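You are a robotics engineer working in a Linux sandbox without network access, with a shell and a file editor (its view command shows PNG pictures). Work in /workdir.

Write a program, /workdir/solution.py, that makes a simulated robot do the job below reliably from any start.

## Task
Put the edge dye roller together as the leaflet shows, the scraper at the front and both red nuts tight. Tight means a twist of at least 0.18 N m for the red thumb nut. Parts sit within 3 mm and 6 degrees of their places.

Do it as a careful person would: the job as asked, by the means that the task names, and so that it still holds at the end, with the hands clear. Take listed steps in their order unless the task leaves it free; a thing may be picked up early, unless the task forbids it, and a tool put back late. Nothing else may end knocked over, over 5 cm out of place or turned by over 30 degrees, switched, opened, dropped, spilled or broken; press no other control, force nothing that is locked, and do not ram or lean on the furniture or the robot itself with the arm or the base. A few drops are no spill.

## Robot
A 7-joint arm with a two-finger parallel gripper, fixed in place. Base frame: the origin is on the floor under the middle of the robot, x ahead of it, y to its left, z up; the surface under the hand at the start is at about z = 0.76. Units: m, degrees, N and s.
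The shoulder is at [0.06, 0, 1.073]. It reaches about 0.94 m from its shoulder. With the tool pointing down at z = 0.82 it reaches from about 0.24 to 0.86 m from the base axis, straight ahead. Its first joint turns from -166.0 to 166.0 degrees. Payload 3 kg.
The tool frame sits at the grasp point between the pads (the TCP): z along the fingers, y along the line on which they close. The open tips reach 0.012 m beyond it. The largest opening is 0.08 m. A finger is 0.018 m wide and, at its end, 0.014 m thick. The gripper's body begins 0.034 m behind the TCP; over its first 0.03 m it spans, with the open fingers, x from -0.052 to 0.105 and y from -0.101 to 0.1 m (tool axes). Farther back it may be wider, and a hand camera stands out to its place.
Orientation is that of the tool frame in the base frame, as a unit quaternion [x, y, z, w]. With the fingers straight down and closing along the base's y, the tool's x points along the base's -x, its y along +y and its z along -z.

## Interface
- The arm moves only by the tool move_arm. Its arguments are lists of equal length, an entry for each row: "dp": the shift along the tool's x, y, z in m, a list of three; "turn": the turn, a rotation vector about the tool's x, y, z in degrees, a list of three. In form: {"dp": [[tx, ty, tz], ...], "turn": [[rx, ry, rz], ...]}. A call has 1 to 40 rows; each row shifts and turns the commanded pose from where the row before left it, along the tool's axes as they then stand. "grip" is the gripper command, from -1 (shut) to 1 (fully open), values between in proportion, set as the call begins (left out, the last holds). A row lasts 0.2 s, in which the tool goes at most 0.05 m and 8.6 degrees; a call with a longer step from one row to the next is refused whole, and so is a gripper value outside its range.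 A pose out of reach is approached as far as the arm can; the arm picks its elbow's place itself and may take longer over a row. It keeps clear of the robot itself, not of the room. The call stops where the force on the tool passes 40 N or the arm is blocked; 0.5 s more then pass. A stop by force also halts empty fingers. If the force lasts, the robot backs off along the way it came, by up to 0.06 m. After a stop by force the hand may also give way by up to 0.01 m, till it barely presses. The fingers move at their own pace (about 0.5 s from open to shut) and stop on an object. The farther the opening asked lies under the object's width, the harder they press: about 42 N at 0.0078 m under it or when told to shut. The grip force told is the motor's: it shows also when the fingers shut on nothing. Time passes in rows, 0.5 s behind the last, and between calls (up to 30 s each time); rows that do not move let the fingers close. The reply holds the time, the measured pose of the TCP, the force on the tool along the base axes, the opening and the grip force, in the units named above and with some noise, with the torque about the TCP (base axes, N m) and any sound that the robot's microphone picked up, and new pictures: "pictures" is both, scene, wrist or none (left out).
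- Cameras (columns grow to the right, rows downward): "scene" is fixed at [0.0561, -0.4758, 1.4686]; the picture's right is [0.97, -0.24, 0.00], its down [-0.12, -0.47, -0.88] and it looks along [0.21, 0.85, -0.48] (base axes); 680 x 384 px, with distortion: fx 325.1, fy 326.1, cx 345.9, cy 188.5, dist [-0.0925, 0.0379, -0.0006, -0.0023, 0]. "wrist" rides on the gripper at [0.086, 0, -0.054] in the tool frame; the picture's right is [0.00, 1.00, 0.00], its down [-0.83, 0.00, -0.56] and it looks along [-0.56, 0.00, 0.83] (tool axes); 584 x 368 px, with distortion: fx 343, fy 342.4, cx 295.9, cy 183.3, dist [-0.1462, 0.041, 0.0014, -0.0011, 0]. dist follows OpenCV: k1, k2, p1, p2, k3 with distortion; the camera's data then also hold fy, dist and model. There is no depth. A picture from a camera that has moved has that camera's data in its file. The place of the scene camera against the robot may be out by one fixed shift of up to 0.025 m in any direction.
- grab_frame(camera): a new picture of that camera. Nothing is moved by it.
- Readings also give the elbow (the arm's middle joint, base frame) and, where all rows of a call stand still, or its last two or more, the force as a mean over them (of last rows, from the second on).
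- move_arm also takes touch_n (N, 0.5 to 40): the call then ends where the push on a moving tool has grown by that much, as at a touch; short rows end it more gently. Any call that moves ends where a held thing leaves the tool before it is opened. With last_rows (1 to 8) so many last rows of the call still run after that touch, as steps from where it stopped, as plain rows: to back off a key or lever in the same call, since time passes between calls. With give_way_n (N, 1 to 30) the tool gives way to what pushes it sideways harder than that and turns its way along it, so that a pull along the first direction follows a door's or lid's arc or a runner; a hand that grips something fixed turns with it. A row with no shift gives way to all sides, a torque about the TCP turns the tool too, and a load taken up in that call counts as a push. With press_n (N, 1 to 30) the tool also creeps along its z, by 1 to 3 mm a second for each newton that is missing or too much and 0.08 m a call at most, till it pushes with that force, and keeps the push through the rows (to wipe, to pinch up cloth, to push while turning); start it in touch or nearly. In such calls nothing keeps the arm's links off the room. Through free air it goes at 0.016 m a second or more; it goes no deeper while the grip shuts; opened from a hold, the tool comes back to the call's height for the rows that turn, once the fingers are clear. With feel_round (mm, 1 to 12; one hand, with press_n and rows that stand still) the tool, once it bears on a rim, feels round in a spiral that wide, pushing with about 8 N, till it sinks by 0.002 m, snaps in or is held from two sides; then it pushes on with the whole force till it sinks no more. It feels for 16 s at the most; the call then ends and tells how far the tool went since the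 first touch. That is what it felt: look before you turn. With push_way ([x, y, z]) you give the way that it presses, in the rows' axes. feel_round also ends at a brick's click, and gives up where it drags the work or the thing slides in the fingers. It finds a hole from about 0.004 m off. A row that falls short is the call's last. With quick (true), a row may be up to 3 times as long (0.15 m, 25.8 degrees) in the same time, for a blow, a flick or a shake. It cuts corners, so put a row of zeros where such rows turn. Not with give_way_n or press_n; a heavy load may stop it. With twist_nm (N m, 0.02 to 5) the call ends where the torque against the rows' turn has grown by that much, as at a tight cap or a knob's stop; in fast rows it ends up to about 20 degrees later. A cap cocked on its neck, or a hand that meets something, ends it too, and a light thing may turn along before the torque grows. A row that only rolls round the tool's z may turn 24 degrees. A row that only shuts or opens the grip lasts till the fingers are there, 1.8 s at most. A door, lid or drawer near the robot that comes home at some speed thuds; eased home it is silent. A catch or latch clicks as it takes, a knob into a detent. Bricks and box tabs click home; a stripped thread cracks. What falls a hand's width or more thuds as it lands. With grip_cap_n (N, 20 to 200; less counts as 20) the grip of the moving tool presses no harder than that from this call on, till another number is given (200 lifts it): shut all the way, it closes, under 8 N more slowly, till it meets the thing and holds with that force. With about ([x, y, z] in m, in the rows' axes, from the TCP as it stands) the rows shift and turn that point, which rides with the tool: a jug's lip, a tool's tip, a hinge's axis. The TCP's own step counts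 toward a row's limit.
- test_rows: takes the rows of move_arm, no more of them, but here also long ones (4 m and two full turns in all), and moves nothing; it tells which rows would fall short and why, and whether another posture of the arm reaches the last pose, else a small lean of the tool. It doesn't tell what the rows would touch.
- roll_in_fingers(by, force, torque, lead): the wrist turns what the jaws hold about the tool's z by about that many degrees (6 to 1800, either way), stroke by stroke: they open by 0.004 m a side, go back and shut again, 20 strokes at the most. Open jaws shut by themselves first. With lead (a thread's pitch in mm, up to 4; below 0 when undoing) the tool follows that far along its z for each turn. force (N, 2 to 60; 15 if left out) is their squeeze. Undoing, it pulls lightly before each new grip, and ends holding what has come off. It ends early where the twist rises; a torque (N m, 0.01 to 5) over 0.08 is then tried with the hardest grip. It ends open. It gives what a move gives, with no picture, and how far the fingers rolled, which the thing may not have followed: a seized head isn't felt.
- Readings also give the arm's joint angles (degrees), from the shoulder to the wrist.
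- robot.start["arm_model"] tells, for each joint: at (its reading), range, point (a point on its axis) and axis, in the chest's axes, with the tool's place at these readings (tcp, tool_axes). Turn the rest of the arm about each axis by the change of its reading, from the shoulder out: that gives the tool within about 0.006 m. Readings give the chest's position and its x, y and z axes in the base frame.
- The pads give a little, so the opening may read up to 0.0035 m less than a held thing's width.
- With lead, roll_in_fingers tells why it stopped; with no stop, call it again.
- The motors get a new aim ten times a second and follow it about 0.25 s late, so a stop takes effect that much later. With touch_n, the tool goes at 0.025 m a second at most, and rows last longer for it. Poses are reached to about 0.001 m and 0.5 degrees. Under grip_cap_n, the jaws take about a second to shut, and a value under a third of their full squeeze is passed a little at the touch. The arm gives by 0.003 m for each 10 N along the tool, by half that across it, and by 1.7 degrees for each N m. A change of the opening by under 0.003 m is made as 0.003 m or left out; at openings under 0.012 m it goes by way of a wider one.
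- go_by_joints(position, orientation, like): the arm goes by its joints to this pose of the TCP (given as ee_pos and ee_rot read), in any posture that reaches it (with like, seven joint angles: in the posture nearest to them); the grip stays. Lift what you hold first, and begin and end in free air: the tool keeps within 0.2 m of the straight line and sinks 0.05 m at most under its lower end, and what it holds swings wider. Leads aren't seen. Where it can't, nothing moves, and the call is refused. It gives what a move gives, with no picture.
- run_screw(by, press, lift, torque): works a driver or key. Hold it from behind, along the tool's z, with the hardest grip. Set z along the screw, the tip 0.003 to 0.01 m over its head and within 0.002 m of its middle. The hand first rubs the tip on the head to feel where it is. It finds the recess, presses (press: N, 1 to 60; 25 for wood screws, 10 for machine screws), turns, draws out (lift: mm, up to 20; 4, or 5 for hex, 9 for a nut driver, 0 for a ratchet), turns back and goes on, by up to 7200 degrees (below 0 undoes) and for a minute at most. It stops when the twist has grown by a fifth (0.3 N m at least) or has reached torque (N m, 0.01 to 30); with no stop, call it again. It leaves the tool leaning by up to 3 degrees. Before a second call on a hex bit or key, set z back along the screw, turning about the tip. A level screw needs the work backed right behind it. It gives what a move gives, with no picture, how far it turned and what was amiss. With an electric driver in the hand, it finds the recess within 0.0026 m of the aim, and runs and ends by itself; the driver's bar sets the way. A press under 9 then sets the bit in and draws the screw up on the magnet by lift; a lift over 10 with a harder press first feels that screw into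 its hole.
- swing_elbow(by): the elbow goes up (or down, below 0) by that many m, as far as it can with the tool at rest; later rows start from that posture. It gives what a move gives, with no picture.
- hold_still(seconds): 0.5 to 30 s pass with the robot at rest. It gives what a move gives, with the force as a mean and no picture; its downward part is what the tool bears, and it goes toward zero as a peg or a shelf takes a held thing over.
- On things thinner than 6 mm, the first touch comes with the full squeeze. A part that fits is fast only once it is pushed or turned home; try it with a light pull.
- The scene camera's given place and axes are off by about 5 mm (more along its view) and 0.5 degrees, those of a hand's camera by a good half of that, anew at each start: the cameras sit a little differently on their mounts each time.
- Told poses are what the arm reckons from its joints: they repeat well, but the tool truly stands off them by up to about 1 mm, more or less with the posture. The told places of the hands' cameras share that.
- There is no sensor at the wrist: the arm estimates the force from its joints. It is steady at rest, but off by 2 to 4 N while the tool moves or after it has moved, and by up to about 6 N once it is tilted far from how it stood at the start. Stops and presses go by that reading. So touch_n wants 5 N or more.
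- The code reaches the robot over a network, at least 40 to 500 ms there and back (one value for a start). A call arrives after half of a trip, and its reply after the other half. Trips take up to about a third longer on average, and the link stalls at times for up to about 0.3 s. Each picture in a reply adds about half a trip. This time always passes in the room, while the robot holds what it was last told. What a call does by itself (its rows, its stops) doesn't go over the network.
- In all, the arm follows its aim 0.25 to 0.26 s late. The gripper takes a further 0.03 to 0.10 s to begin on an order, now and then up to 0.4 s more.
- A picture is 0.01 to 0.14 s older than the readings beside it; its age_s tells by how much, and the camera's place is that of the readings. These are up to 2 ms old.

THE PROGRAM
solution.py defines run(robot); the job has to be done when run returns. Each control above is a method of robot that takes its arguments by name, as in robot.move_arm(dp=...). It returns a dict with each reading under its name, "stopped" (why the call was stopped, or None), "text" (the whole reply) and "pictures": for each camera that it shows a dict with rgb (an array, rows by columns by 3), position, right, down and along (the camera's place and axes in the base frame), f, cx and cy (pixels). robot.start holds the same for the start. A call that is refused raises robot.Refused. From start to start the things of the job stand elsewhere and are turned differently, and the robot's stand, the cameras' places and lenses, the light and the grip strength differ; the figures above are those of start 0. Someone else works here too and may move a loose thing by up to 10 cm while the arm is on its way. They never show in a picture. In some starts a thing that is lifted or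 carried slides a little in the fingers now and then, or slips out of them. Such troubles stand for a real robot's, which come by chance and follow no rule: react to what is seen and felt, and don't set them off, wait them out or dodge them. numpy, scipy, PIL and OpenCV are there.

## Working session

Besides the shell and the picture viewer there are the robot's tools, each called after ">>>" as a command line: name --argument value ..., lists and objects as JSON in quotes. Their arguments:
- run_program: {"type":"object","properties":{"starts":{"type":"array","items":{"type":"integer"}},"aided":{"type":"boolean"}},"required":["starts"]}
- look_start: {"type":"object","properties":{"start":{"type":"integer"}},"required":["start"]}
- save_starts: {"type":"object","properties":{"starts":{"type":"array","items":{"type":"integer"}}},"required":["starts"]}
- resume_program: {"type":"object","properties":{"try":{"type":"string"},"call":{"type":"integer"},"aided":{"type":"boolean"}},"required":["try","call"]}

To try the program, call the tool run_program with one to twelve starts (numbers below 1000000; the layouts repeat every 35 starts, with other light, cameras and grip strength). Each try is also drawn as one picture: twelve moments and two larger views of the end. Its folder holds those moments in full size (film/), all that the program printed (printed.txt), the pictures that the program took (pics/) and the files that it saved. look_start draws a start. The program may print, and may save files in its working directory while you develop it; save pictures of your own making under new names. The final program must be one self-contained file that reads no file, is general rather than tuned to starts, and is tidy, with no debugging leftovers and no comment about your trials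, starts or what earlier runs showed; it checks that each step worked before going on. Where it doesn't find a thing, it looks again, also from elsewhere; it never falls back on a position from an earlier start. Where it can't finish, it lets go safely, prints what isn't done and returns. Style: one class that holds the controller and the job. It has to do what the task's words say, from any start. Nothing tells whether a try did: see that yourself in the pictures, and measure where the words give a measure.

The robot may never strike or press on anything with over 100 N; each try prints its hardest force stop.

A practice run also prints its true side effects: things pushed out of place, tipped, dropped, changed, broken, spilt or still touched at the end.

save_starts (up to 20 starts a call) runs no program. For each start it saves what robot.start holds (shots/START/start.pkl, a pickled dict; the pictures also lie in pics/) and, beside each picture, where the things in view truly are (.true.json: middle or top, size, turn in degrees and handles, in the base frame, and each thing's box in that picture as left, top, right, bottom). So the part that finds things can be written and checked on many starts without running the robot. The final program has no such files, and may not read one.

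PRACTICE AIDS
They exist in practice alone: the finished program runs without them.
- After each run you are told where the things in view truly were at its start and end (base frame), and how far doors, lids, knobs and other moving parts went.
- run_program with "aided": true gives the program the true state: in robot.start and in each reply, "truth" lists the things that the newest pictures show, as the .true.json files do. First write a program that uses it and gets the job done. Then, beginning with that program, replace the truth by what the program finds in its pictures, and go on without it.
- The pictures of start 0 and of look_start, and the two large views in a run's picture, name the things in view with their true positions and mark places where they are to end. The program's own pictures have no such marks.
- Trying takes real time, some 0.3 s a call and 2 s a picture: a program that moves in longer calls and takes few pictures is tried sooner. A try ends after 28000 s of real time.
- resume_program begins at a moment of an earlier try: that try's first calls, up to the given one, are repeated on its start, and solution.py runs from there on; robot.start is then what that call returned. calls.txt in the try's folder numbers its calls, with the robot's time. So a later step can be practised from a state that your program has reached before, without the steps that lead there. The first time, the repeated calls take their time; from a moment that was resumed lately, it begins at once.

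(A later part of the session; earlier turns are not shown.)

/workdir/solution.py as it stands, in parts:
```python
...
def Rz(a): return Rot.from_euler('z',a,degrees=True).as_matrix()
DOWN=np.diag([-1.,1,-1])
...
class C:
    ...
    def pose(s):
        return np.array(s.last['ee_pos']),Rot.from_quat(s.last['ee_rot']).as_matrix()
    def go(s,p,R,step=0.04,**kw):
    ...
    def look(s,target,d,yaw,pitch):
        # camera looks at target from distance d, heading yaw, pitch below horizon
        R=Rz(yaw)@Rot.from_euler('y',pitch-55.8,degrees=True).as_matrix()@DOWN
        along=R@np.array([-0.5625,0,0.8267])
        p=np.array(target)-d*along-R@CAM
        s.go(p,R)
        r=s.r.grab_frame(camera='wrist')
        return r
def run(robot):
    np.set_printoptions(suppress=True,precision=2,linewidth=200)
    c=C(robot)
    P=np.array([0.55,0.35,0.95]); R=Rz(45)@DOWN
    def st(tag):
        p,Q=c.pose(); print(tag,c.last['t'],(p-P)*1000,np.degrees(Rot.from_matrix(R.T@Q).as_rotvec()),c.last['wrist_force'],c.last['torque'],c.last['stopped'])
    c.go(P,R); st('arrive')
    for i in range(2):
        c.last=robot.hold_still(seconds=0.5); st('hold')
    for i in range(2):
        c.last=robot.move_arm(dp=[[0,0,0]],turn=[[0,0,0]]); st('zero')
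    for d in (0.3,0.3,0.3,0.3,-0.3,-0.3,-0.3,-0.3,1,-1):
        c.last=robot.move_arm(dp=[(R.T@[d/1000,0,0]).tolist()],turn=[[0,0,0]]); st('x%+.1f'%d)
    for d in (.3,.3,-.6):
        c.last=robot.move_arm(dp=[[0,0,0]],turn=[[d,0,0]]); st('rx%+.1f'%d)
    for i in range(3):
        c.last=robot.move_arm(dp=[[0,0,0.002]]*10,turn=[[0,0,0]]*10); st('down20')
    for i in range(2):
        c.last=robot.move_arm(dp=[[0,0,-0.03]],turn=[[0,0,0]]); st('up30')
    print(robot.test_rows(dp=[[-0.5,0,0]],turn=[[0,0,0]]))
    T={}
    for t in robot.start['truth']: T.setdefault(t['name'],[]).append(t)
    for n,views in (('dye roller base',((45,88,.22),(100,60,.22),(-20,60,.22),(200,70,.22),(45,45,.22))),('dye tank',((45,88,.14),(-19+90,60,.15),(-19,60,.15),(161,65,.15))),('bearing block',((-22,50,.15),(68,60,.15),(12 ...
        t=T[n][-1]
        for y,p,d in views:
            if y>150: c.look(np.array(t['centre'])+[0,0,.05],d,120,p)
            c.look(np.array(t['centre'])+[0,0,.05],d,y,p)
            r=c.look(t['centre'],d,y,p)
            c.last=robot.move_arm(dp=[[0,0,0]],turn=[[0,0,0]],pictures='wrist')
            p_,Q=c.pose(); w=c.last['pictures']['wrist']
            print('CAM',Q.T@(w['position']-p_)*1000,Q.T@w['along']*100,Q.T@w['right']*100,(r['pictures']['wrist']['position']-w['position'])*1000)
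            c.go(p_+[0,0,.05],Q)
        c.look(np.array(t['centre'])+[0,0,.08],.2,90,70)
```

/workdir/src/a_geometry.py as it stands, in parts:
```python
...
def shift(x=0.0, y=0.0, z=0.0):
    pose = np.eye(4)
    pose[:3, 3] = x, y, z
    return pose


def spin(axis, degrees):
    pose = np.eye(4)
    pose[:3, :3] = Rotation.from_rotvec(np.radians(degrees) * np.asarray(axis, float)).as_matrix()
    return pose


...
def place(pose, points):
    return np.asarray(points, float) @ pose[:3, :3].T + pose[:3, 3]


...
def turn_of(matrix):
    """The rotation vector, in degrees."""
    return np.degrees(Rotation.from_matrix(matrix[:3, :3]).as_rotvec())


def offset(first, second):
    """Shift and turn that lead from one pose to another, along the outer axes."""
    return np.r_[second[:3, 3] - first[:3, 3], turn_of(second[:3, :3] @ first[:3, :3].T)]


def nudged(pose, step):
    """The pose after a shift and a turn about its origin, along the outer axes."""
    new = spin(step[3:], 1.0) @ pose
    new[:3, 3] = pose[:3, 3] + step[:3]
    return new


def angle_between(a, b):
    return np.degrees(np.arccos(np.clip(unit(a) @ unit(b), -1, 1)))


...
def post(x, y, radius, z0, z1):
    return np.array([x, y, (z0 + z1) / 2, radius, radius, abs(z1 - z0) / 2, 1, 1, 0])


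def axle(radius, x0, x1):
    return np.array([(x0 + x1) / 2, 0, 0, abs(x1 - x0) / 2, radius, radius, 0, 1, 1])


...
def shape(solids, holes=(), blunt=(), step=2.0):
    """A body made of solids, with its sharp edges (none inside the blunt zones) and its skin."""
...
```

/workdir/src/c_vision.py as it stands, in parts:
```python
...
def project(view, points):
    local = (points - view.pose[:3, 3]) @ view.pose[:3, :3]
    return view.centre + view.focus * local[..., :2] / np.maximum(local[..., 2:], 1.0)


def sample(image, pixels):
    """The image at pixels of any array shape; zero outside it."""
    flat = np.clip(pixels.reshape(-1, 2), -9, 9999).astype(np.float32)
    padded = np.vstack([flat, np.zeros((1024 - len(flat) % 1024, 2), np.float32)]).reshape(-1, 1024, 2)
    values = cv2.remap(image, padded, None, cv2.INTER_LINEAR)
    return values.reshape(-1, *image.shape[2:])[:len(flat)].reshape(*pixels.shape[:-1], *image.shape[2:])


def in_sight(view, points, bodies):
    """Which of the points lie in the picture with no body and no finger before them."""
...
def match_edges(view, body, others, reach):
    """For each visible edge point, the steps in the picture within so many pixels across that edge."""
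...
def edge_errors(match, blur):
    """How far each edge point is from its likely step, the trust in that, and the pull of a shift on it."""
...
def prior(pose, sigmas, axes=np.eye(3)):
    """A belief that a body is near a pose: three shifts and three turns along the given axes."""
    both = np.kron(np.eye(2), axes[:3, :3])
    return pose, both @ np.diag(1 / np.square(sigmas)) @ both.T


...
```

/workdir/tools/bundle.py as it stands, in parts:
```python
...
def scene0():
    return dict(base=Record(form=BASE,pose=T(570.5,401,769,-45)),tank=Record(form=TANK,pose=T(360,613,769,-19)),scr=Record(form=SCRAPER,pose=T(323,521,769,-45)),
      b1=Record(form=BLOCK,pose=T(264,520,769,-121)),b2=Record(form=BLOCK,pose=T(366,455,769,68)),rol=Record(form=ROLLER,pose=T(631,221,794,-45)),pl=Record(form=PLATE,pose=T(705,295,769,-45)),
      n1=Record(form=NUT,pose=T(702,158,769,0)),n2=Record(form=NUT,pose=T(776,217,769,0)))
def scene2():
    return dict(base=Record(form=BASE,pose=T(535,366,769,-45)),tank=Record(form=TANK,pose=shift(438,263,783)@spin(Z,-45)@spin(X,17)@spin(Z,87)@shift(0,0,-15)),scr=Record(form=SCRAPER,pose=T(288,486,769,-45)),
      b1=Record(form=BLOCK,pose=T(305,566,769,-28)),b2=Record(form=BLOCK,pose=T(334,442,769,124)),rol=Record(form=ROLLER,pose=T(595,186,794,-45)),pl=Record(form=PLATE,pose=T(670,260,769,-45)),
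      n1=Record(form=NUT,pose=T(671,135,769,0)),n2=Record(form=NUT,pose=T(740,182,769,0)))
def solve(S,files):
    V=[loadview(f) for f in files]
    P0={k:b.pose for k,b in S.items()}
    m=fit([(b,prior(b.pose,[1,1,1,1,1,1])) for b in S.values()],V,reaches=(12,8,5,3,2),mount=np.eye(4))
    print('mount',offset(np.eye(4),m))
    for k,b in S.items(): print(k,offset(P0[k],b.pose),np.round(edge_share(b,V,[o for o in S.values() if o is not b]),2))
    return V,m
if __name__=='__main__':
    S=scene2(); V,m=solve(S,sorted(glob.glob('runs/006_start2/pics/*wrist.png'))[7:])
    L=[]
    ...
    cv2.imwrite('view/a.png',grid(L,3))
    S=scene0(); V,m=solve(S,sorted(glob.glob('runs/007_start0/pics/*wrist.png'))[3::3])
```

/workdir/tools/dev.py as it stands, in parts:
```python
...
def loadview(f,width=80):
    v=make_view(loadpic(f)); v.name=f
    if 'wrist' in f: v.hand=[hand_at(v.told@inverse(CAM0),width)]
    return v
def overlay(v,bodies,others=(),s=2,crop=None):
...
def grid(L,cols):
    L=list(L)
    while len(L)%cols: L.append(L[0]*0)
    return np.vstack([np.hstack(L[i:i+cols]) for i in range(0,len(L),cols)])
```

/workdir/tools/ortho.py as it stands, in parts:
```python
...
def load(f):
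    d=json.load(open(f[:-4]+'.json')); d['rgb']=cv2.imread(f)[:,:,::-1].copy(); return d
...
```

View /workdir/view/a.png

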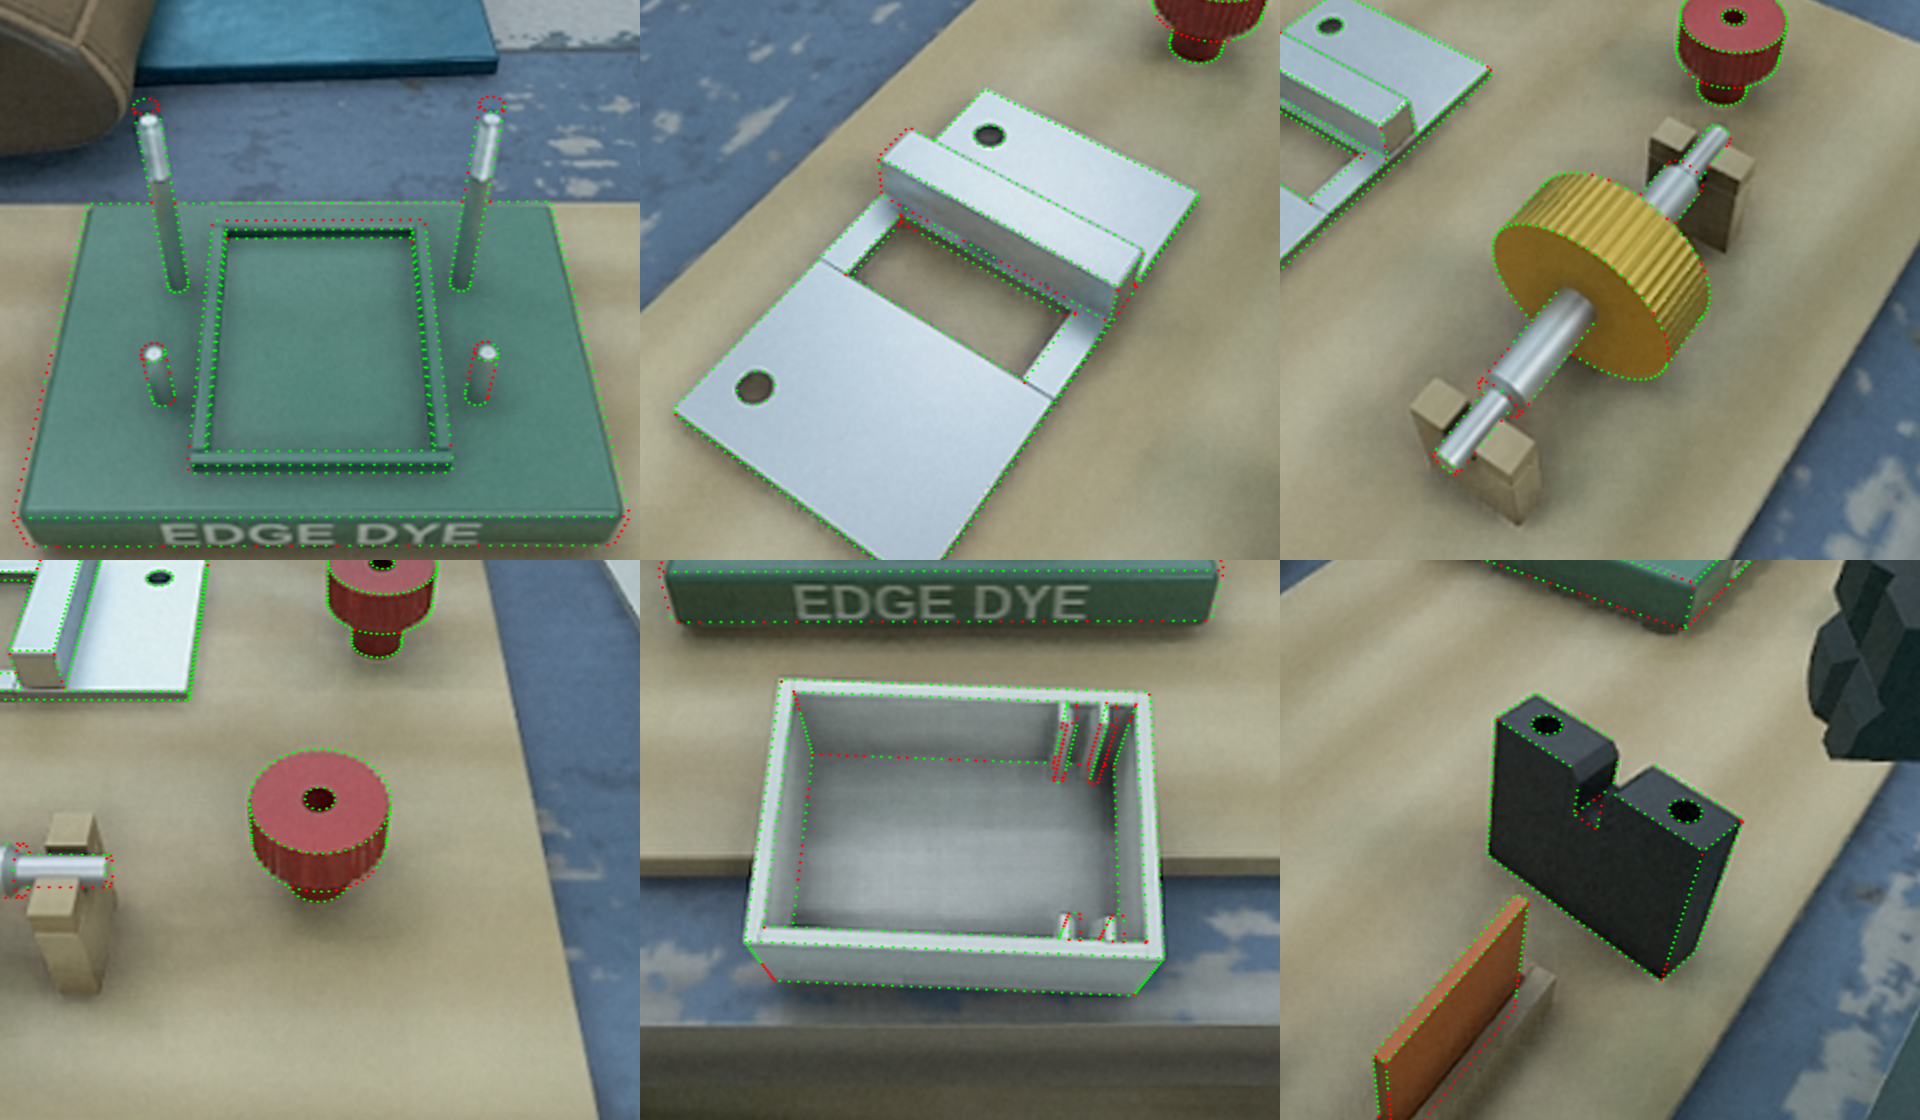

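```bash
cd /workdir && cat > tools/dims.py <<'E'
import sys; sys.path.insert(0,'tools')
from bundle import *
from scipy import sparse
from scipy.sparse.linalg import spsolve
P=dict(bx=74.6,by=54.6,bh=19.5,b0=.5,fix=29,fiy=39,fox=33,foy=43,fh=24,f0=20,px=42,py=20,pr=3,sh=80.5,st=82,tr=2,ph=38.5,pt=40,pr2=3,
 tx=28,ty=38,tf=3,tix=25,tiy=35,th=30,rx=20,r1a=-30,r1b=-28,r2a=-23,r2b=-21,rh=30,
 sx=24,sy=1.5,sz=38,kx=7,ky=30,kn=32,kw=3.5,kh=44,kr=3.5,khy=20,
 wr=21.8,ww=8,ar=5,aw=33,jr=3,jw=50,
 lx=55,ly=30,lt=3.5,wx=10,wy=22.5,f1=12,f2=23,ft=16,fy=30,hr=3.75,hx=42,hy=20,
 nr=13.8,n0=13,n1=25,ns=7,nh=3)
def specs(p):
    p=Record(**p); S=SIDES
    return dict(
    base=([box(-p.bx,p.bx,-p.by,p.by,p.b0,p.bh),*[box(-p.fox,p.fox,s*p.fiy,s*p.foy,p.f0,p.fh) for s in S],*[box(s*p.fix,s*p.fox,-p.fiy,p.fiy,p.f0,p.fh) for s in S],
      *[post(p.px*s,p.py,p.pr,p.f0,p.sh) for s in S],*[post(p.px*s,p.py,p.tr,p.sh,p.st) for s in S],*[post(p.px*s,-p.py,p.pr2,p.f0,p.ph) for s in S],*[post(p.px*s,-p.py,p.tr,p.ph,p.pt) for s in S]],[],[]),
    tank=([box(-p.tx,p.tx,-p.ty,p.ty,0,p.tf),*[box(p.tix*s,p.tx*s,-p.ty,p.ty,p.tf,p.th) for s in S],*[box(-p.tix,p.tix,p.tiy*s,p.ty*s,p.tf,p.th) for s in S],
      *[box(p.rx*s,p.tix*s,a,b,p.tf,p.rh) for s in S for a,b in((p.r1a,p.r1b),(p.r2a,p.r2b))]],[],[box(-24.5,24.5,-33,-18,0,27)]),
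    scr=([box(-p.sx,p.sx,-p.sy,p.sy,0,p.sz)],[],[box(-30,30,-5,5,-1,12)]),
    b=([box(-p.kx,p.kx,-p.ky,p.ky,0,p.kn),*[box(-p.kx,p.kx,p.kw*s,p.ky*s,p.kn,p.kh) for s in S]],[post(0,p.khy*s,p.kr,0,p.kh) for s in S],[box(-8,8,-6,6,40,45)]),
    rol=([axle(p.wr,-p.ww,p.ww),axle(p.ar,-p.aw,p.aw),axle(p.jr,-p.jw,p.jw)],[],[]),
    pl=([box(-p.lx,-p.wx,-p.ly,p.ly,0,p.lt),box(p.wx,p.lx,-p.ly,p.ly,0,p.lt),*[box(-p.wx,p.wx,p.wy*s,p.ly*s,0,p.lt) for s in S],box(p.f1,p.f2,-p.fy,p.fy,p.lt,p.ft)],[post(p.hx*s,p.hy,p.hr,0,p.lt) for s in S],[]),
    n=([post(0,0,p.nr,p.n0,p.n1),post(0,0,p.ns,0,p.n0)],[post(0,0,p.nh,0,p.n1)],[]))
key=lambda k:k.rstrip('12')
names=list(P); P0=dict(P)
def setforms(S):
    F={k:shape(*v,step=2) for k,v in specs(P).items()}
    for k,b in S.items(): b.form=F[key(k)]; b.key=key(k)
data=[]
for S,files in ((scene2(),sorted(glob.glob('runs/006_start2/pics/*wrist.png'))[7:]),(scene0(),sorted(glob.glob('runs/007_start0/pics/*wrist.png'))[3::2])):
    setforms(S); V,m=solve(S,files)
    for v in V: v.p0=v.pose
    for b in S.values(): b.p0=b.pose
    data.append((S,V))
for it in range(12):
    prim={k:np.array([*v[0],*v[1]]) for k,v in specs(P).items()}
    dprim={n:{k:(np.array([*v[0],*v[1]])-prim[k])/.01 for k,v in specs({**P,n:P[n]+.01}).items()} for n in names}
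    bodies=[b for S,V in data for b in S.values()]; views=[v for S,V in data for v in V]
    N=len(names)+6*len(bodies)+6*len(views); H=np.zeros((N,N)); g=np.zeros(N); E=[]
    bi={id(b):len(names)+6*i for i,b in enumerate(bodies)}; vi={id(v):len(names)+6*len(bodies)+6*i for i,v in enumerate(views)}
    for S,V in data:
        setforms(S)
        for v in V:
            for b in S.values():
                if np.linalg.norm(b.pose[:3,3]-v.pose[:3,3])>300: continue
                m=match_edges(v,b,[o for o in S.values() if o is not b],3)
                if len(m.points)<10: continue
                e,t,pull,w=edge_errors(m,1.2 if it<4 else .7)
                pr=prim[b.key]; un=(m.points[:,None]-pr[:,:3])/pr[:,3:6]
                rad=np.sqrt((un*un*pr[:,6:]).sum(2,keepdims=True)); a=np.where(pr[:,6:]>0,rad,abs(un))
                sc=(abs(a-1)<1e-3).sum(2)*(a.max(2)<1.001); j=sc.argmax(1); u=un[np.arange(len(j)),j]
                pl=pull@b.pose[:3,:3]
                J=np.array([((dprim[n][b.key][j,:3]+dprim[n][b.key][j,3:6]*u)*pl).sum(1) for n in names]).T
                J=np.c_[J,pull,np.radians(np.cross(w-b.pose[:3,3],pull)),-pull,-np.radians(np.cross(w-v.pose[:3,3],pull))]
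                idx=np.r_[np.arange(len(names)),bi[id(b)]+np.arange(6),vi[id(v)]+np.arange(6)]
                H[np.ix_(idx,idx)]+=(J.T*t)@J; g[idx]+=(J.T*t)@e; E.append(np.c_[e,t])
    for i,n in enumerate(names): H[i,i]+=1; g[i]+=P0[n]-P[n]
    for n in ('tx','ty','kx','ky','kh','lx','ly','jw','sx'):
        i=names.index(n); H[i,i]+=30; g[i]+=30*(P0[n]-P[n])
    for o,I,sg in [(b,bi[id(b)],[3,3,3,2,2,2]) for b in bodies]+[(v,vi[id(v)],[.2,.2,.2,.05,.05,.05]) for v in views]:
        W=np.diag(1/np.square(sg)); H[I:I+6,I:I+6]+=W; g[I:I+6]+=W@offset(o.pose,o.p0)
    d=np.linalg.solve(H,g)
    for i,n in enumerate(names): P[n]+=d[i]
    for b in bodies: b.pose=nudged(b.pose,d[bi[id(b)]:][:6])
    for v in views: v.pose=nudged(v.pose,d[vi[id(v)]:][:6])
    E=np.vstack(E); print(it,E[:,1].mean(),np.sqrt((E[:,0]**2*E[:,1]).sum()/E[:,1].sum()))
print({k:round(float(v),2) for k,v in P.items()})
for S,V in data:
    for k,b in S.items(): print(k,b.pose[:3,3],turn_of(b.pose),angle_between(b.pose[:3,2],Z).round(2))
    o=np.array([offset(v.p0,v.pose) for v in V]); print('view dev',o.std(0))
S,V=data[0];L=[]
for i,k in ((1,'base'),(2,'base'),(5,'pl')):
    L.append(overlay(V[i],list(S.values()),s=2.8,crop=(place(S[k].pose,S[k].form.middle),(640,560))))
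S,V=data[1]
for i,k in ((6,'base'),(8,'tank'),(9,'tank')):
    L.append(overlay(V[i],list(S.values()),s=2.8,crop=(place(S[k].pose,S[k].form.middle),(640,560))))
cv2.imwrite('view/a.png',grid(L,3))
E
time python3 tools/dims.py | tail -25
```

```text
8 0.671184980694758 0.3550883571148515
9 0.6722995828099859 0.3548325170403919
10 0.6713551655723857 0.3537204493830623
11 0.6723775799774201 0.35449976774245356
{'bx': 74.14, 'by': 54.28, 'bh': 18.5, 'b0': 2.62, 'fix': 29.28, 'fiy': 38.96, 'fox': 32.48, 'foy': 42.39, 'fh': 23.77, 'f0': 18.95, 'px': 42.0, 'py': 20.04, 'pr': 2.82, 'sh': 81.26, 'st': 81.48, 'tr': 1.95, 'ph': 39.31, 'pt': 39.35, 'pr2': 2.39, 'tx': 28.08, 'ty': 38.08, 'tf': 2.36, 'tix': 25.03, 'tiy': 35.01, 'th': 28.43, 'rx': 20.23, 'r1a': -29.44, 'r1b': -27.66, 'r2a': -22.41, 'r2b': -21.22, 'rh': 28.55, 'sx': 23.99, 'sy': 1.55, 'sz': 38.01, 'kx': 6.85, 'ky': 29.79, 'kn': 32.8, 'kw': 3.52, 'kh': 43.65, 'kr': 3.43, 'khy': 19.98, 'wr': 21.84, 'ww': 8.0, 'ar': 4.93, 'aw': 32.04, 'jr': 2.76, 'jw': 50.02, 'lx': 54.83, 'ly': 29.92, 'lt': 3.84, 'wx': 10.34, 'wy': 22.35, 'f1': 12.42, 'f2': 23.41, 'ft': 15.59, 'fy': 29.69, 'hr': 3.58, 'hx': 41.99, 'hy': 19.92, 'nr': 13.77, 'n0': 14.15, 'n1': 24.87, 'ns': 6.76, 'nh': 3.13}
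base [534.44 366.24 771.08] [ -0.01   0.05 -44.97] 0.05
tank [440.39 266.46 770.93] [  7.01 -15.99  42.15] 17.07
scr [287.14 486.52 769.96] [  0.02  -0.17 -44.96] 0.17
b1 [304.74 566.39 770.23] [  0.01  -0.08 -27.59] 0.08
b2 [333.65 442.64 770.26] [ -0.03   0.09 123.75] 0.08
rol [594.62 186.15 794.97] [ -0.05  -0.11 -45.03] 0.12
pl [668.83 260.41 770.07] [  0.19  -0.17 -45.02] 0.25
n1 [670.05 136.08 770.29] [ 0.11  0.47 -0.  ] 0.49
n2 [739.32 182.61 770.32] [-0.05  0.37  0.  ] 0.38
view dev [0.1  0.07 0.1  0.02 0.02 0.02]
base [571.18 401.45 770.64] [  0.04  -0.02 -45.01] 0.04
tank [360.23 613.88 771.6 ] [  0.14   0.04 -18.61] 0.15
scr [323.51 521.93 770.02] [  0.08   0.03 -45.06] 0.08
b1 [264.04 520.47 770.1 ] [  -0.16    0.1  -121.17] 0.15
b2 [366.68 456.15 770.11] [-0.04  0.03 67.57] 0.05
rol [631.04 221.15 794.94] [ -0.05  -0.13 -45.26] 0.14
pl [705.57 295.49 769.89] [  0.16   0.08 -44.98] 0.17
n1 [702.62 157.97 769.63] [ 0.14 -0.13 -0.  ] 0.19
n2 [776.02 217.54 770.11] [-0.01  0.25  0.  ] 0.25
view dev [0.1  0.08 0.17 0.02 0.01 0.02]
real	0m17.422s
user	0m28.842s
sys	0m0.411s
```

View /workdir/view/a.png

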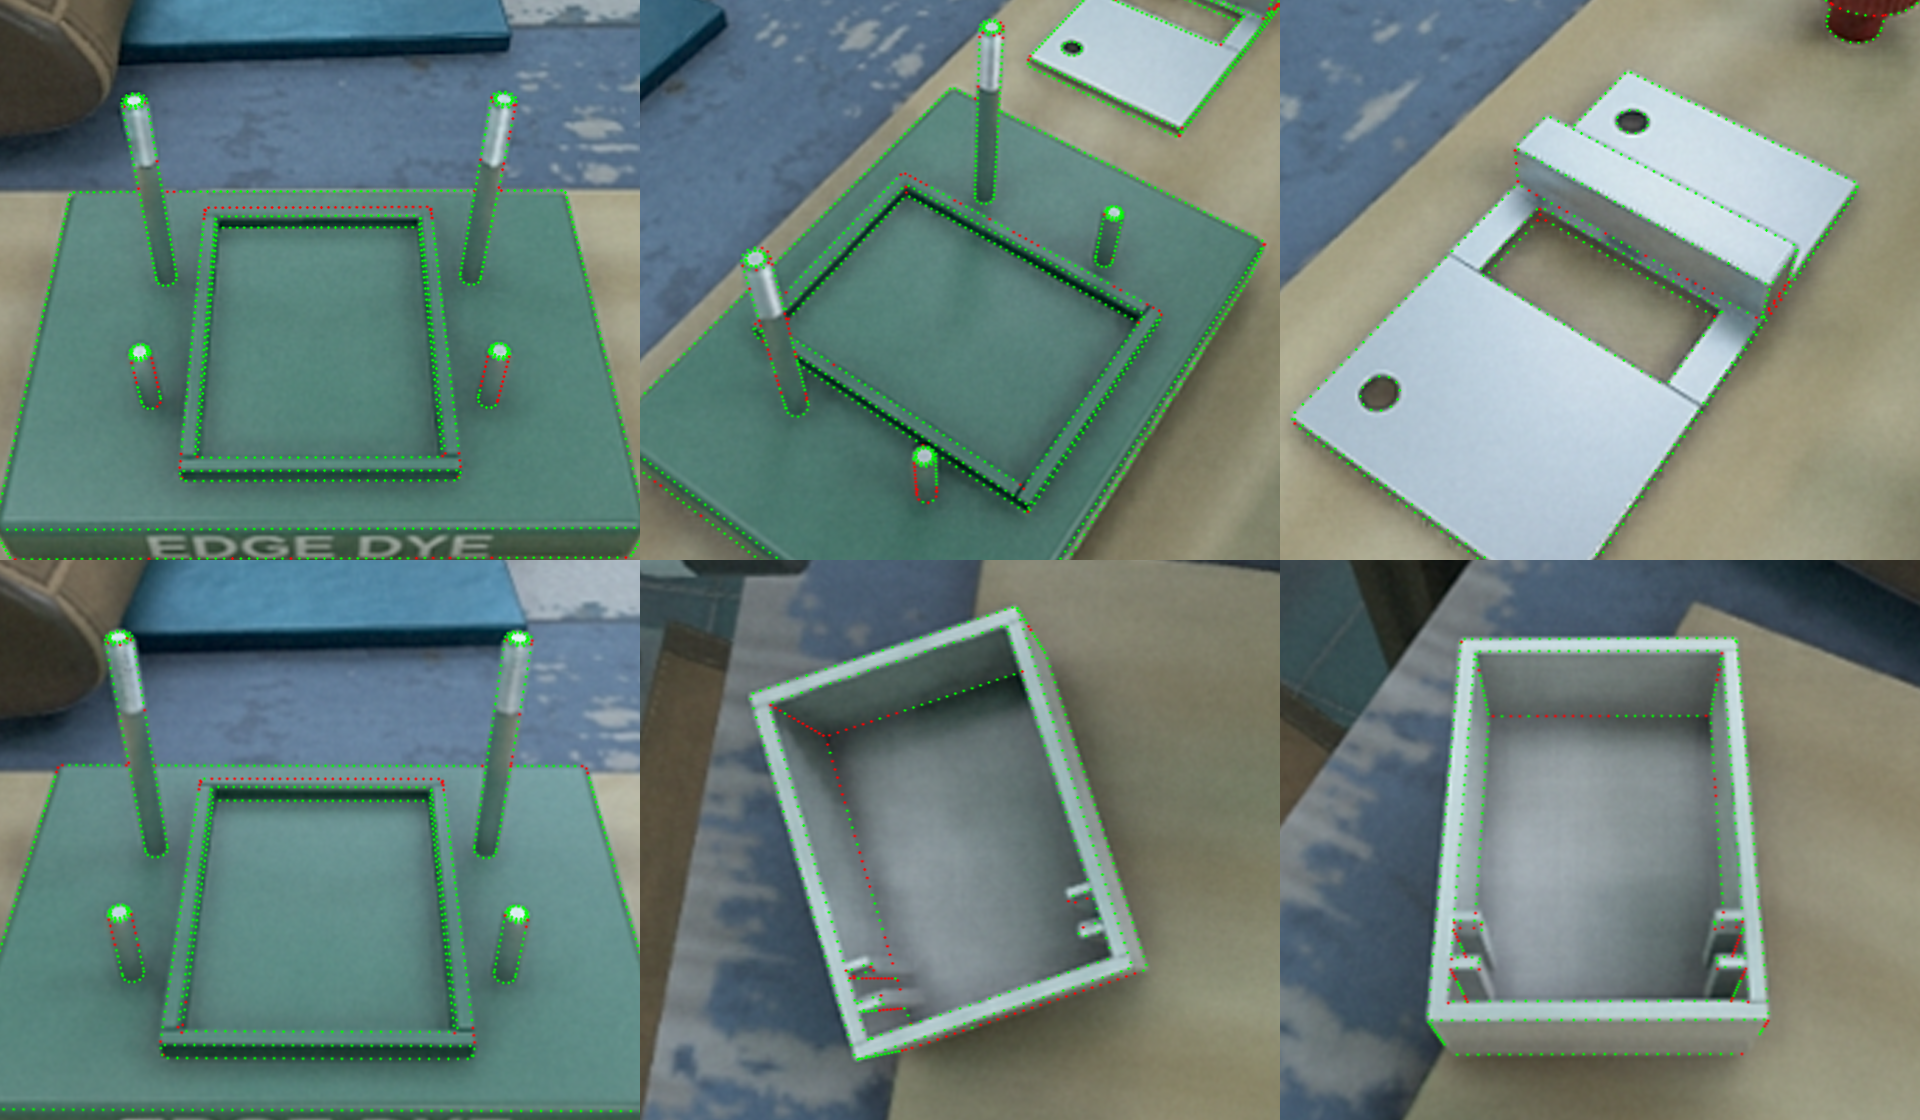

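```bash
cd /workdir
python3 - <<'E'
s=open('solution.py').read()
s=s[:s.index('def run(robot)')]+'''def run(robot):
    np.set_printoptions(suppress=True,precision=3,linewidth=200)
    import re
    c=C(robot)
    c.look([0.4,0.6,0.78],0.45,45,50)
    for t in c.r.grab_frame(camera='wrist')['truth']:
        if not re.search('dye|block|scraper|nut|plate|roller',t['name']): print(t)
    c.go(np.array([0.6,0.2,1.0]),Rz(20)@DOWN)
    for b,tilt,z,fl in ((0,0,.86,0),(0,0,.80,0),(0,0,.93,0),(0,10,.8,0),(0,30,.8,0),(15,30,.8,0),(30,30,.8,0),(15,30,.8,1),(30,45,.8,0),(-20,30,.8,0),(70,30,.8,0),(30,5,.87,0)):
        u=Rz(b)@[1,0,0]; R=Rz(b)@Rot.from_euler('y',-tilt,degrees=True).as_matrix()@Rz(170*fl)@DOWN
        p0,R0=c.pose(); p1=np.array([.06,0,z])+0.7*u; p2=p1+0.3*u
        r=robot.test_rows(dp=[(R0.T@(p1-p0)).tolist(),(R.T@(p2-p1)).tolist()],turn=[np.degrees(Rot.from_matrix(R0.T@R).as_rotvec()).tolist(),[0,0,0]])
        m=re.search(r'short by ([0-9.]+)',r['text']); d=1.0-float(m.group(1))
        W=np.array([d,z-1.073])+0.207*np.array([-np.sin(np.radians(tilt)),np.cos(np.radians(tilt))])-0.088*np.array([np.cos(np.radians(tilt)),np.sin(np.radians(tilt))])
        print(b,tilt,z,fl,round(d,3),np.array([.06,0,z])+d*u,'wrist %.3f'%np.linalg.norm(W),r['text'][18:90])
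'''
open('solution.py','w').write(s)
import pickle,numpy as np
from scipy.spatial.transform import Rotation as Rot
L=[]
for i in range(40):
    d=pickle.load(open(f'shots/{i}/start.pkl','rb')); w=d['pictures']['wrist']; Q=Rot.from_quat(d['ee_rot']).as_matrix()
    L.append(np.r_[Q.T@(w['position']-d['ee_pos'])*1000,Q.T@w['along'],w['f'],w['cx'],w['cy'],w['dist'][0]])
np.set_printoptions(suppress=True,precision=3); print(np.mean(L,0),np.std(L,0))
E
```

```text
[ 86.255  -0.027 -55.22   -0.562   0.      0.827 343.    295.9   183.3
  -0.146] [0.764 0.561 0.235 0.001 0.001 0.001 0.    0.    0.    0.   ]
```

>>> run_program --starts '[0]' --aided true

```text
start 0: the program ran to its end; ended at 8 s after 16 calls; force stops 0; side effects: none; picture: runs/008_start0/film.png
truly, at the start (base frame, m): dye tank middle [0.36, 0.613, 0.784], turned -19.0 degrees; orange scraper middle [0.323, 0.521, 0.788], turned -45.0 degrees; bearing block middle [0.264, 0.52, 0.791], turned -121.0 degrees; bearing block middle [0.366, 0.455, 0.791], turned 68.0 degrees; brass roller middle [0.631, 0.221, 0.794], turned -45.0 degrees; fence plate middle [0.705, 0.295, 0.777], turned -45.0 degrees; red thumb nut middle [0.702, 0.158, 0.781], turned -121.0 degrees; red thumb nut middle [0.776, 0.217, 0.781], turned -45.0 degrees; dye roller board middle [0.549, 0.38, 0.778], turned -45.0 degrees; dye roller base middle [0.571, 0.401, 0.81], turned -45.0 degrees
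truly, at the end (base frame, m): dye tank middle [0.36, 0.613, 0.784], turned -19.0 degrees; orange scraper middle [0.323, 0.521, 0.788], turned -45.0 degrees; bearing block middle [0.264, 0.52, 0.791], turned -121.0 degrees; bearing block middle [0.366, 0.455, 0.791], turned 68.0 degrees; brass roller middle [0.631, 0.221, 0.794], turned -45.0 degrees; fence plate middle [0.705, 0.295, 0.777], turned -45.0 degrees; red thumb nut middle [0.702, 0.158, 0.781], turned -121.0 degrees; red thumb nut middle [0.776, 0.217, 0.781], turned -45.0 degrees; dye roller base middle [0.571, 0.401, 0.81], turned -45.0 degrees; dye roller board middle [0.549, 0.38, 0.778], turned -45.0 degrees
0 0 0.86 0 0.807 [0.867 0.    0.86 ] wrist 0.719 row 2 (row 2: the arm is stretched; short by 0.193 m and 0.0 degrees; no
0 0 0.8 0 0.804 [0.864 0.    0.8  ] wrist 0.719 row 2 (row 2: the arm is stretched; short by 0.196 m and 0.0 degrees; no
0 0 0.93 0 0.804 [0.864 0.    0.93 ] wrist 0.719 row 2 (row 2: the arm is stretched; short by 0.196 m and 0.0 degrees; no
0 10 0.8 0 0.837 [0.897 0.    0.8  ] wrist 0.719 row 2 (row 2: the arm is stretched; short by 0.163 m and 0.0 degrees; no
0 30 0.8 0 0.886 [0.946 0.    0.8  ] wrist 0.720 row 2 (row 2: the arm is stretched; short by 0.114 m and 0.0 degrees; no
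15 30 0.8 0 0.886 [0.916 0.229 0.8  ] wrist 0.720 row 2 (row 2: the arm is stretched; short by 0.114 m and 0.0 degrees; no
30 30 0.8 0 0.886 [0.827 0.443 0.8  ] wrist 0.720 row 2 (row 2: the arm is stretched; short by 0.114 m and 0.0 degrees; no
15 30 0.8 1 0.886 [0.916 0.229 0.8  ] wrist 0.720 row 2 (row 2: the arm is stretched; short by 0.114 m and 0.0 degrees; no
30 45 0.8 0 0.903 [0.842 0.451 0.8  ] wrist 0.720 row 2 (row 2: the arm is stretched; short by 0.097 m and 0.0 degrees; no
-20 30 0.8 0 0.886 [ 0.893 -0.303  0.8  ] wrist 0.720 row 2 (row 2: the arm is stretched; short by 0.114 m and 0.0 degrees; no
70 30 0.8 0 0.885 [0.363 0.832 0.8  ] wrist 0.719 row 2 (row 2: the arm is stretched; short by 0.115 m and 0.0 degrees; no
30 5 0.87 0 0.824 [0.774 0.412 0.87 ] wrist 0.718 row 2 (row 2: the arm is stretched; short by 0.176 m and 0.0 degrees; no
```

```bash
cd /workdir && cat > src/b_parts.py <<'E'
# ---------------------------------------------------------------- the kit (mm)

SIDES = (-1, 1)
BASE = shape([box(-74.2, 74.2, -54.3, 54.3, 0, 19.3), box(-72, 72, -52, 52, 19, 19.8),
              *[box(-32.5, 32.5, 39 * s, 42.4 * s, 19.8, 24.6) for s in SIDES],
              *[box(29.2 * s, 32.5 * s, -39, 39, 19.8, 24.6) for s in SIDES],
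              *[post(42 * s, 20, 2.85, 19.8, 81.5) for s in SIDES], *[post(42 * s, 20, 2, 80, 82.3) for s in SIDES],
              *[post(42 * s, -20, 2.4, 19.8, 39.5) for s in SIDES], *[post(42 * s, -20, 2, 39, 40.1) for s in SIDES]],
             blunt=[box(-80, 80, -60, 60, -1, 4), box(-50, 50, 10, 30, 80, 82), box(-50, 50, -30, -10, 38, 39.8),
                    *[box(70 * s, 73 * s, -53, 53, 18, 21) for s in SIDES],
                    *[box(-73, 73, 50 * s, 53 * s, 18, 21) for s in SIDES]], step=2.5)
TANK = shape([box(-28, 28, -38, 38, 1.5, 3.5), box(-26.5, 26.5, -36.5, 36.5, 0, 2),
              *[box(25 * s, 28 * s, -38, 38, 3, 30) for s in SIDES],
              *[box(-25, 25, 35 * s, 38 * s, 3, 30) for s in SIDES],
              *[box(20.2 * s, 25 * s, y - 0.8, y + 0.8, 3, 30) for s in SIDES for y in (-28.5, -21.7)]],
             blunt=[box(-24.5, 24.5, -33, -18, 0, 27), box(-27, 27, -37, 37, -1, 2)])
SCRAPER = shape([box(-24, 24, -1.5, 1.5, 0, 38)])
BLOCK = shape([box(-6.9, 6.9, -29.9, 29.9, 0, 33), *[box(-6.9, 6.9, 3.5 * s, 29.9 * s, 32, 43.8) for s in SIDES]],
              holes=[post(0, 20 * s, 3.45, 0, 43.8) for s in SIDES], blunt=[box(-8, 8, -6, 6, 40, 45)])
ROLLER = shape([axle(21.85, -8, 8), axle(4.95, -32.2, 32.2), axle(2.85, -50, 50)])
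PLATE = shape([*[box(10.3 * s, 54.9 * s, -30, 30, 0, 3.9) for s in SIDES],
               *[box(-11, 11, 22.4 * s, 30 * s, 0, 3.9) for s in SIDES], box(12.4, 23.4, -29.8, 29.8, 3, 15.7)],
              holes=[post(42 * s, 20, 3.6, 0, 3.9) for s in SIDES])
NUT = shape([post(0, 0, 13.8, 14.1, 24.9), post(0, 0, 6.8, 0, 15)], holes=[post(0, 0, 3.1, 0, 24.9)], step=1.5)


def hand_at(tool, width):
    """The fingers and the palm as a body."""
    gap = width / 2
    solids = [box(-9, 9, s * gap, s * (gap + 14), -9, 12) for s in SIDES]
    solids += [box(-11, 11, s * (gap + 4), s * (gap + 27), -34, -9) for s in SIDES]
    return Record(pose=tool, form=Record(solids=np.array(solids), middle=np.zeros(3), radius=gap + 45))


E
cat >> tools/dev.py <<'E'
FORMS={'dye tank':('tank',TANK,15),'orange scraper':('scraper',SCRAPER,19),'bearing block':('block',BLOCK,22),'brass roller':('roller',ROLLER,0),'fence plate':('plate',PLATE,8),'red thumb nut':('nut',NUT,12.5)}
def truth(s):
    th={}
    for c in ('scene','wrist'):
        for t in json.load(open(f'/workdir/shots/{s%35}/pics/000_{c}.true.json'))['things']: th[(t['name'],tuple(t['centre']))]=t
    T=list(th.values()); sc=[t for t in T if t['name']=='orange scraper'][0]
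    base=shift(*(np.array(sc['centre'])*1000-[0,0,19]))@spin(Z,sc['yaw'])@shift(260,90,0)
    B=[Record(name=FORMS[t['name']][0],form=FORMS[t['name']][1],tilt=t['tilt'],pose=shift(*np.array(t['centre'])*1000)@spin(Z,t['yaw'])@shift(0,0,-FORMS[t['name']][2])) for t in T if t['name'] in FORMS]
    return base,B
E
cat > tools/col.py <<'E'
import sys; sys.path.insert(0,'tools')
from dev import *
C={}
f=lambda c:np.c_[np.log((c[:,0]+4)/(c[:,1]+4)),np.log((c[:,2]+4)/(c[:,1]+4)),np.log((c.mean(1)+4)/255)]
for s in range(40):
    base,B=truth(s); bb=Record(name='base',form=BASE,pose=base,tilt=0)
    for cam in ('scene','wrist'):
        v=loadview(f'shots/{s}/pics/000_{cam}.png')
        w=place(base,[(x,y,0) for x in range(-290,300,10) for y in range(-120,70,10)]); w=w[in_sight(v,w,B+[bb])]
        if len(w)<50: continue
        wood=np.median(f(sample(v.rgb,project(v,w))),0); C.setdefault(cam+' wood(raw)',[]).append(wood[None])
        w=place(base,[(x,y,20) for x in range(-60,61,10) for y in range(-40,41,10)]); w=w[in_sight(v,w,B+[bb])]
        if len(w)>20: C.setdefault(cam+' base(raw)',[]).append(np.median(f(sample(v.rgb,project(v,w))),0)[None])
        if cam=='scene': continue
        w=place(base,[(x,y,-9) for x in range(-340,300,4) for y in (-150,-155,-160,90)]); w=w[in_sight(v,w,B+[bb])]
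        if len(w): C.setdefault('table',[]).append(f(sample(v.rgb,project(v,w)))-wood)
        w=place(base,[(x,y,-9) for x in range(-340,300,4) for y in (-230,-250)]); w=w[in_sight(v,w,B+[bb])]
        if len(w): C.setdefault('floor',[]).append(f(sample(v.rgb,project(v,w)))-wood)
        for b in B+[bb]:
            if b.tilt: continue
            w=place(b.pose,b.form.skin); w=w[in_sight(v,w,B+[bb])]
            if len(w)<30: continue
            fit([(b,prior(b.pose,[4,4,4,.3,.3,.3]))],[v],[],(6,3,2))
            p=b.form.skin
            if b.name=='roller': p=p[abs(p[:,0])<8.1]
            p=p[np.linalg.norm(p[:,None]-b.form.edges,axis=2).min(1)>1.6]
            w=place(b.pose,p); w=w[in_sight(v,w,B+[bb])]
            if len(w): C.setdefault(b.name,[]).append(f(sample(v.rgb,project(v,w)))-wood)
for k,v in C.items():
    v=np.vstack(v); q=(0,50,100) if 'raw' in k else (5,25,50,75,95)
    print(k,len(v),'rg',np.percentile(v[:,0],q),'bg',np.percentile(v[:,1],q),'lum',np.percentile(v[:,2],q))
E
python3 tools/col.py
```

```text
scene wood(raw) 40 rg [-0.02  0.06  0.12] bg [-0.28 -0.2  -0.14] lum [-0.77 -0.5  -0.09]
scene base(raw) 40 rg [-0.55 -0.41 -0.26] bg [-0.16 -0.07  0.02] lum [-1.16 -0.8  -0.31]
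wrist wood(raw) 40 rg [-0.04  0.04  0.21] bg [-0.23 -0.18 -0.11] lum [-0.62 -0.41 -0.1 ]
wrist base(raw) 32 rg [-0.52 -0.4  -0.2 ] bg [-0.12 -0.04  0.07] lum [-1.02 -0.67 -0.4 ]
table 16414 rg [-0.33 -0.29 -0.25 -0.16 -0.09] bg [0.19 0.27 0.36 0.4  0.43] lum [-0.86 -0.38 -0.29 -0.17  0.  ]
floor 8499 rg [-0.43 -0.34 -0.28 -0.08  0.04] bg [-0.2  -0.05  0.22  0.26  0.29] lum [-2.07 -1.34 -1.07 -0.85 -0.62]
tank 13365 rg [-0.19 -0.13 -0.11 -0.09 -0.04] bg [0.03 0.11 0.16 0.19 0.22] lum [-0.69 -0.41 -0.25 -0.08  0.14]
scraper 2011 rg [0.03 0.31 0.6  0.65 0.69] bg [-0.74 -0.64 -0.55 -0.24 -0.08] lum [-1.4  -1.11 -0.97 -0.83 -0.61]
block 10207 rg [-0.36 -0.2  -0.14 -0.09 -0.02] bg [0.   0.08 0.14 0.24 0.31] lum [-1.89 -1.65 -1.45 -1.1  -0.58]
roller 4813 rg [0.01 0.07 0.15 0.23 0.28] bg [-1.06 -0.84 -0.59 -0.33 -0.14] lum [-0.88 -0.71 -0.56 -0.19  0.05]
plate 9785 rg [-0.21 -0.18 -0.15 -0.09 -0.03] bg [0.12 0.16 0.21 0.25 0.29] lum [-0.4   0.14  0.28  0.39  0.44]
nut 7996 rg [0.22 0.47 0.65 0.83 1.04] bg [-0.16 -0.02  0.09  0.23  0.29] lum [-1.49 -1.08 -0.46 -0.29 -0.15]
base 25778 rg [-0.54 -0.47 -0.4  -0.3  -0.08] bg [-0.07  0.09  0.12  0.15  0.21] lum [-1.05 -0.54 -0.34 -0.24 -0.06]
```

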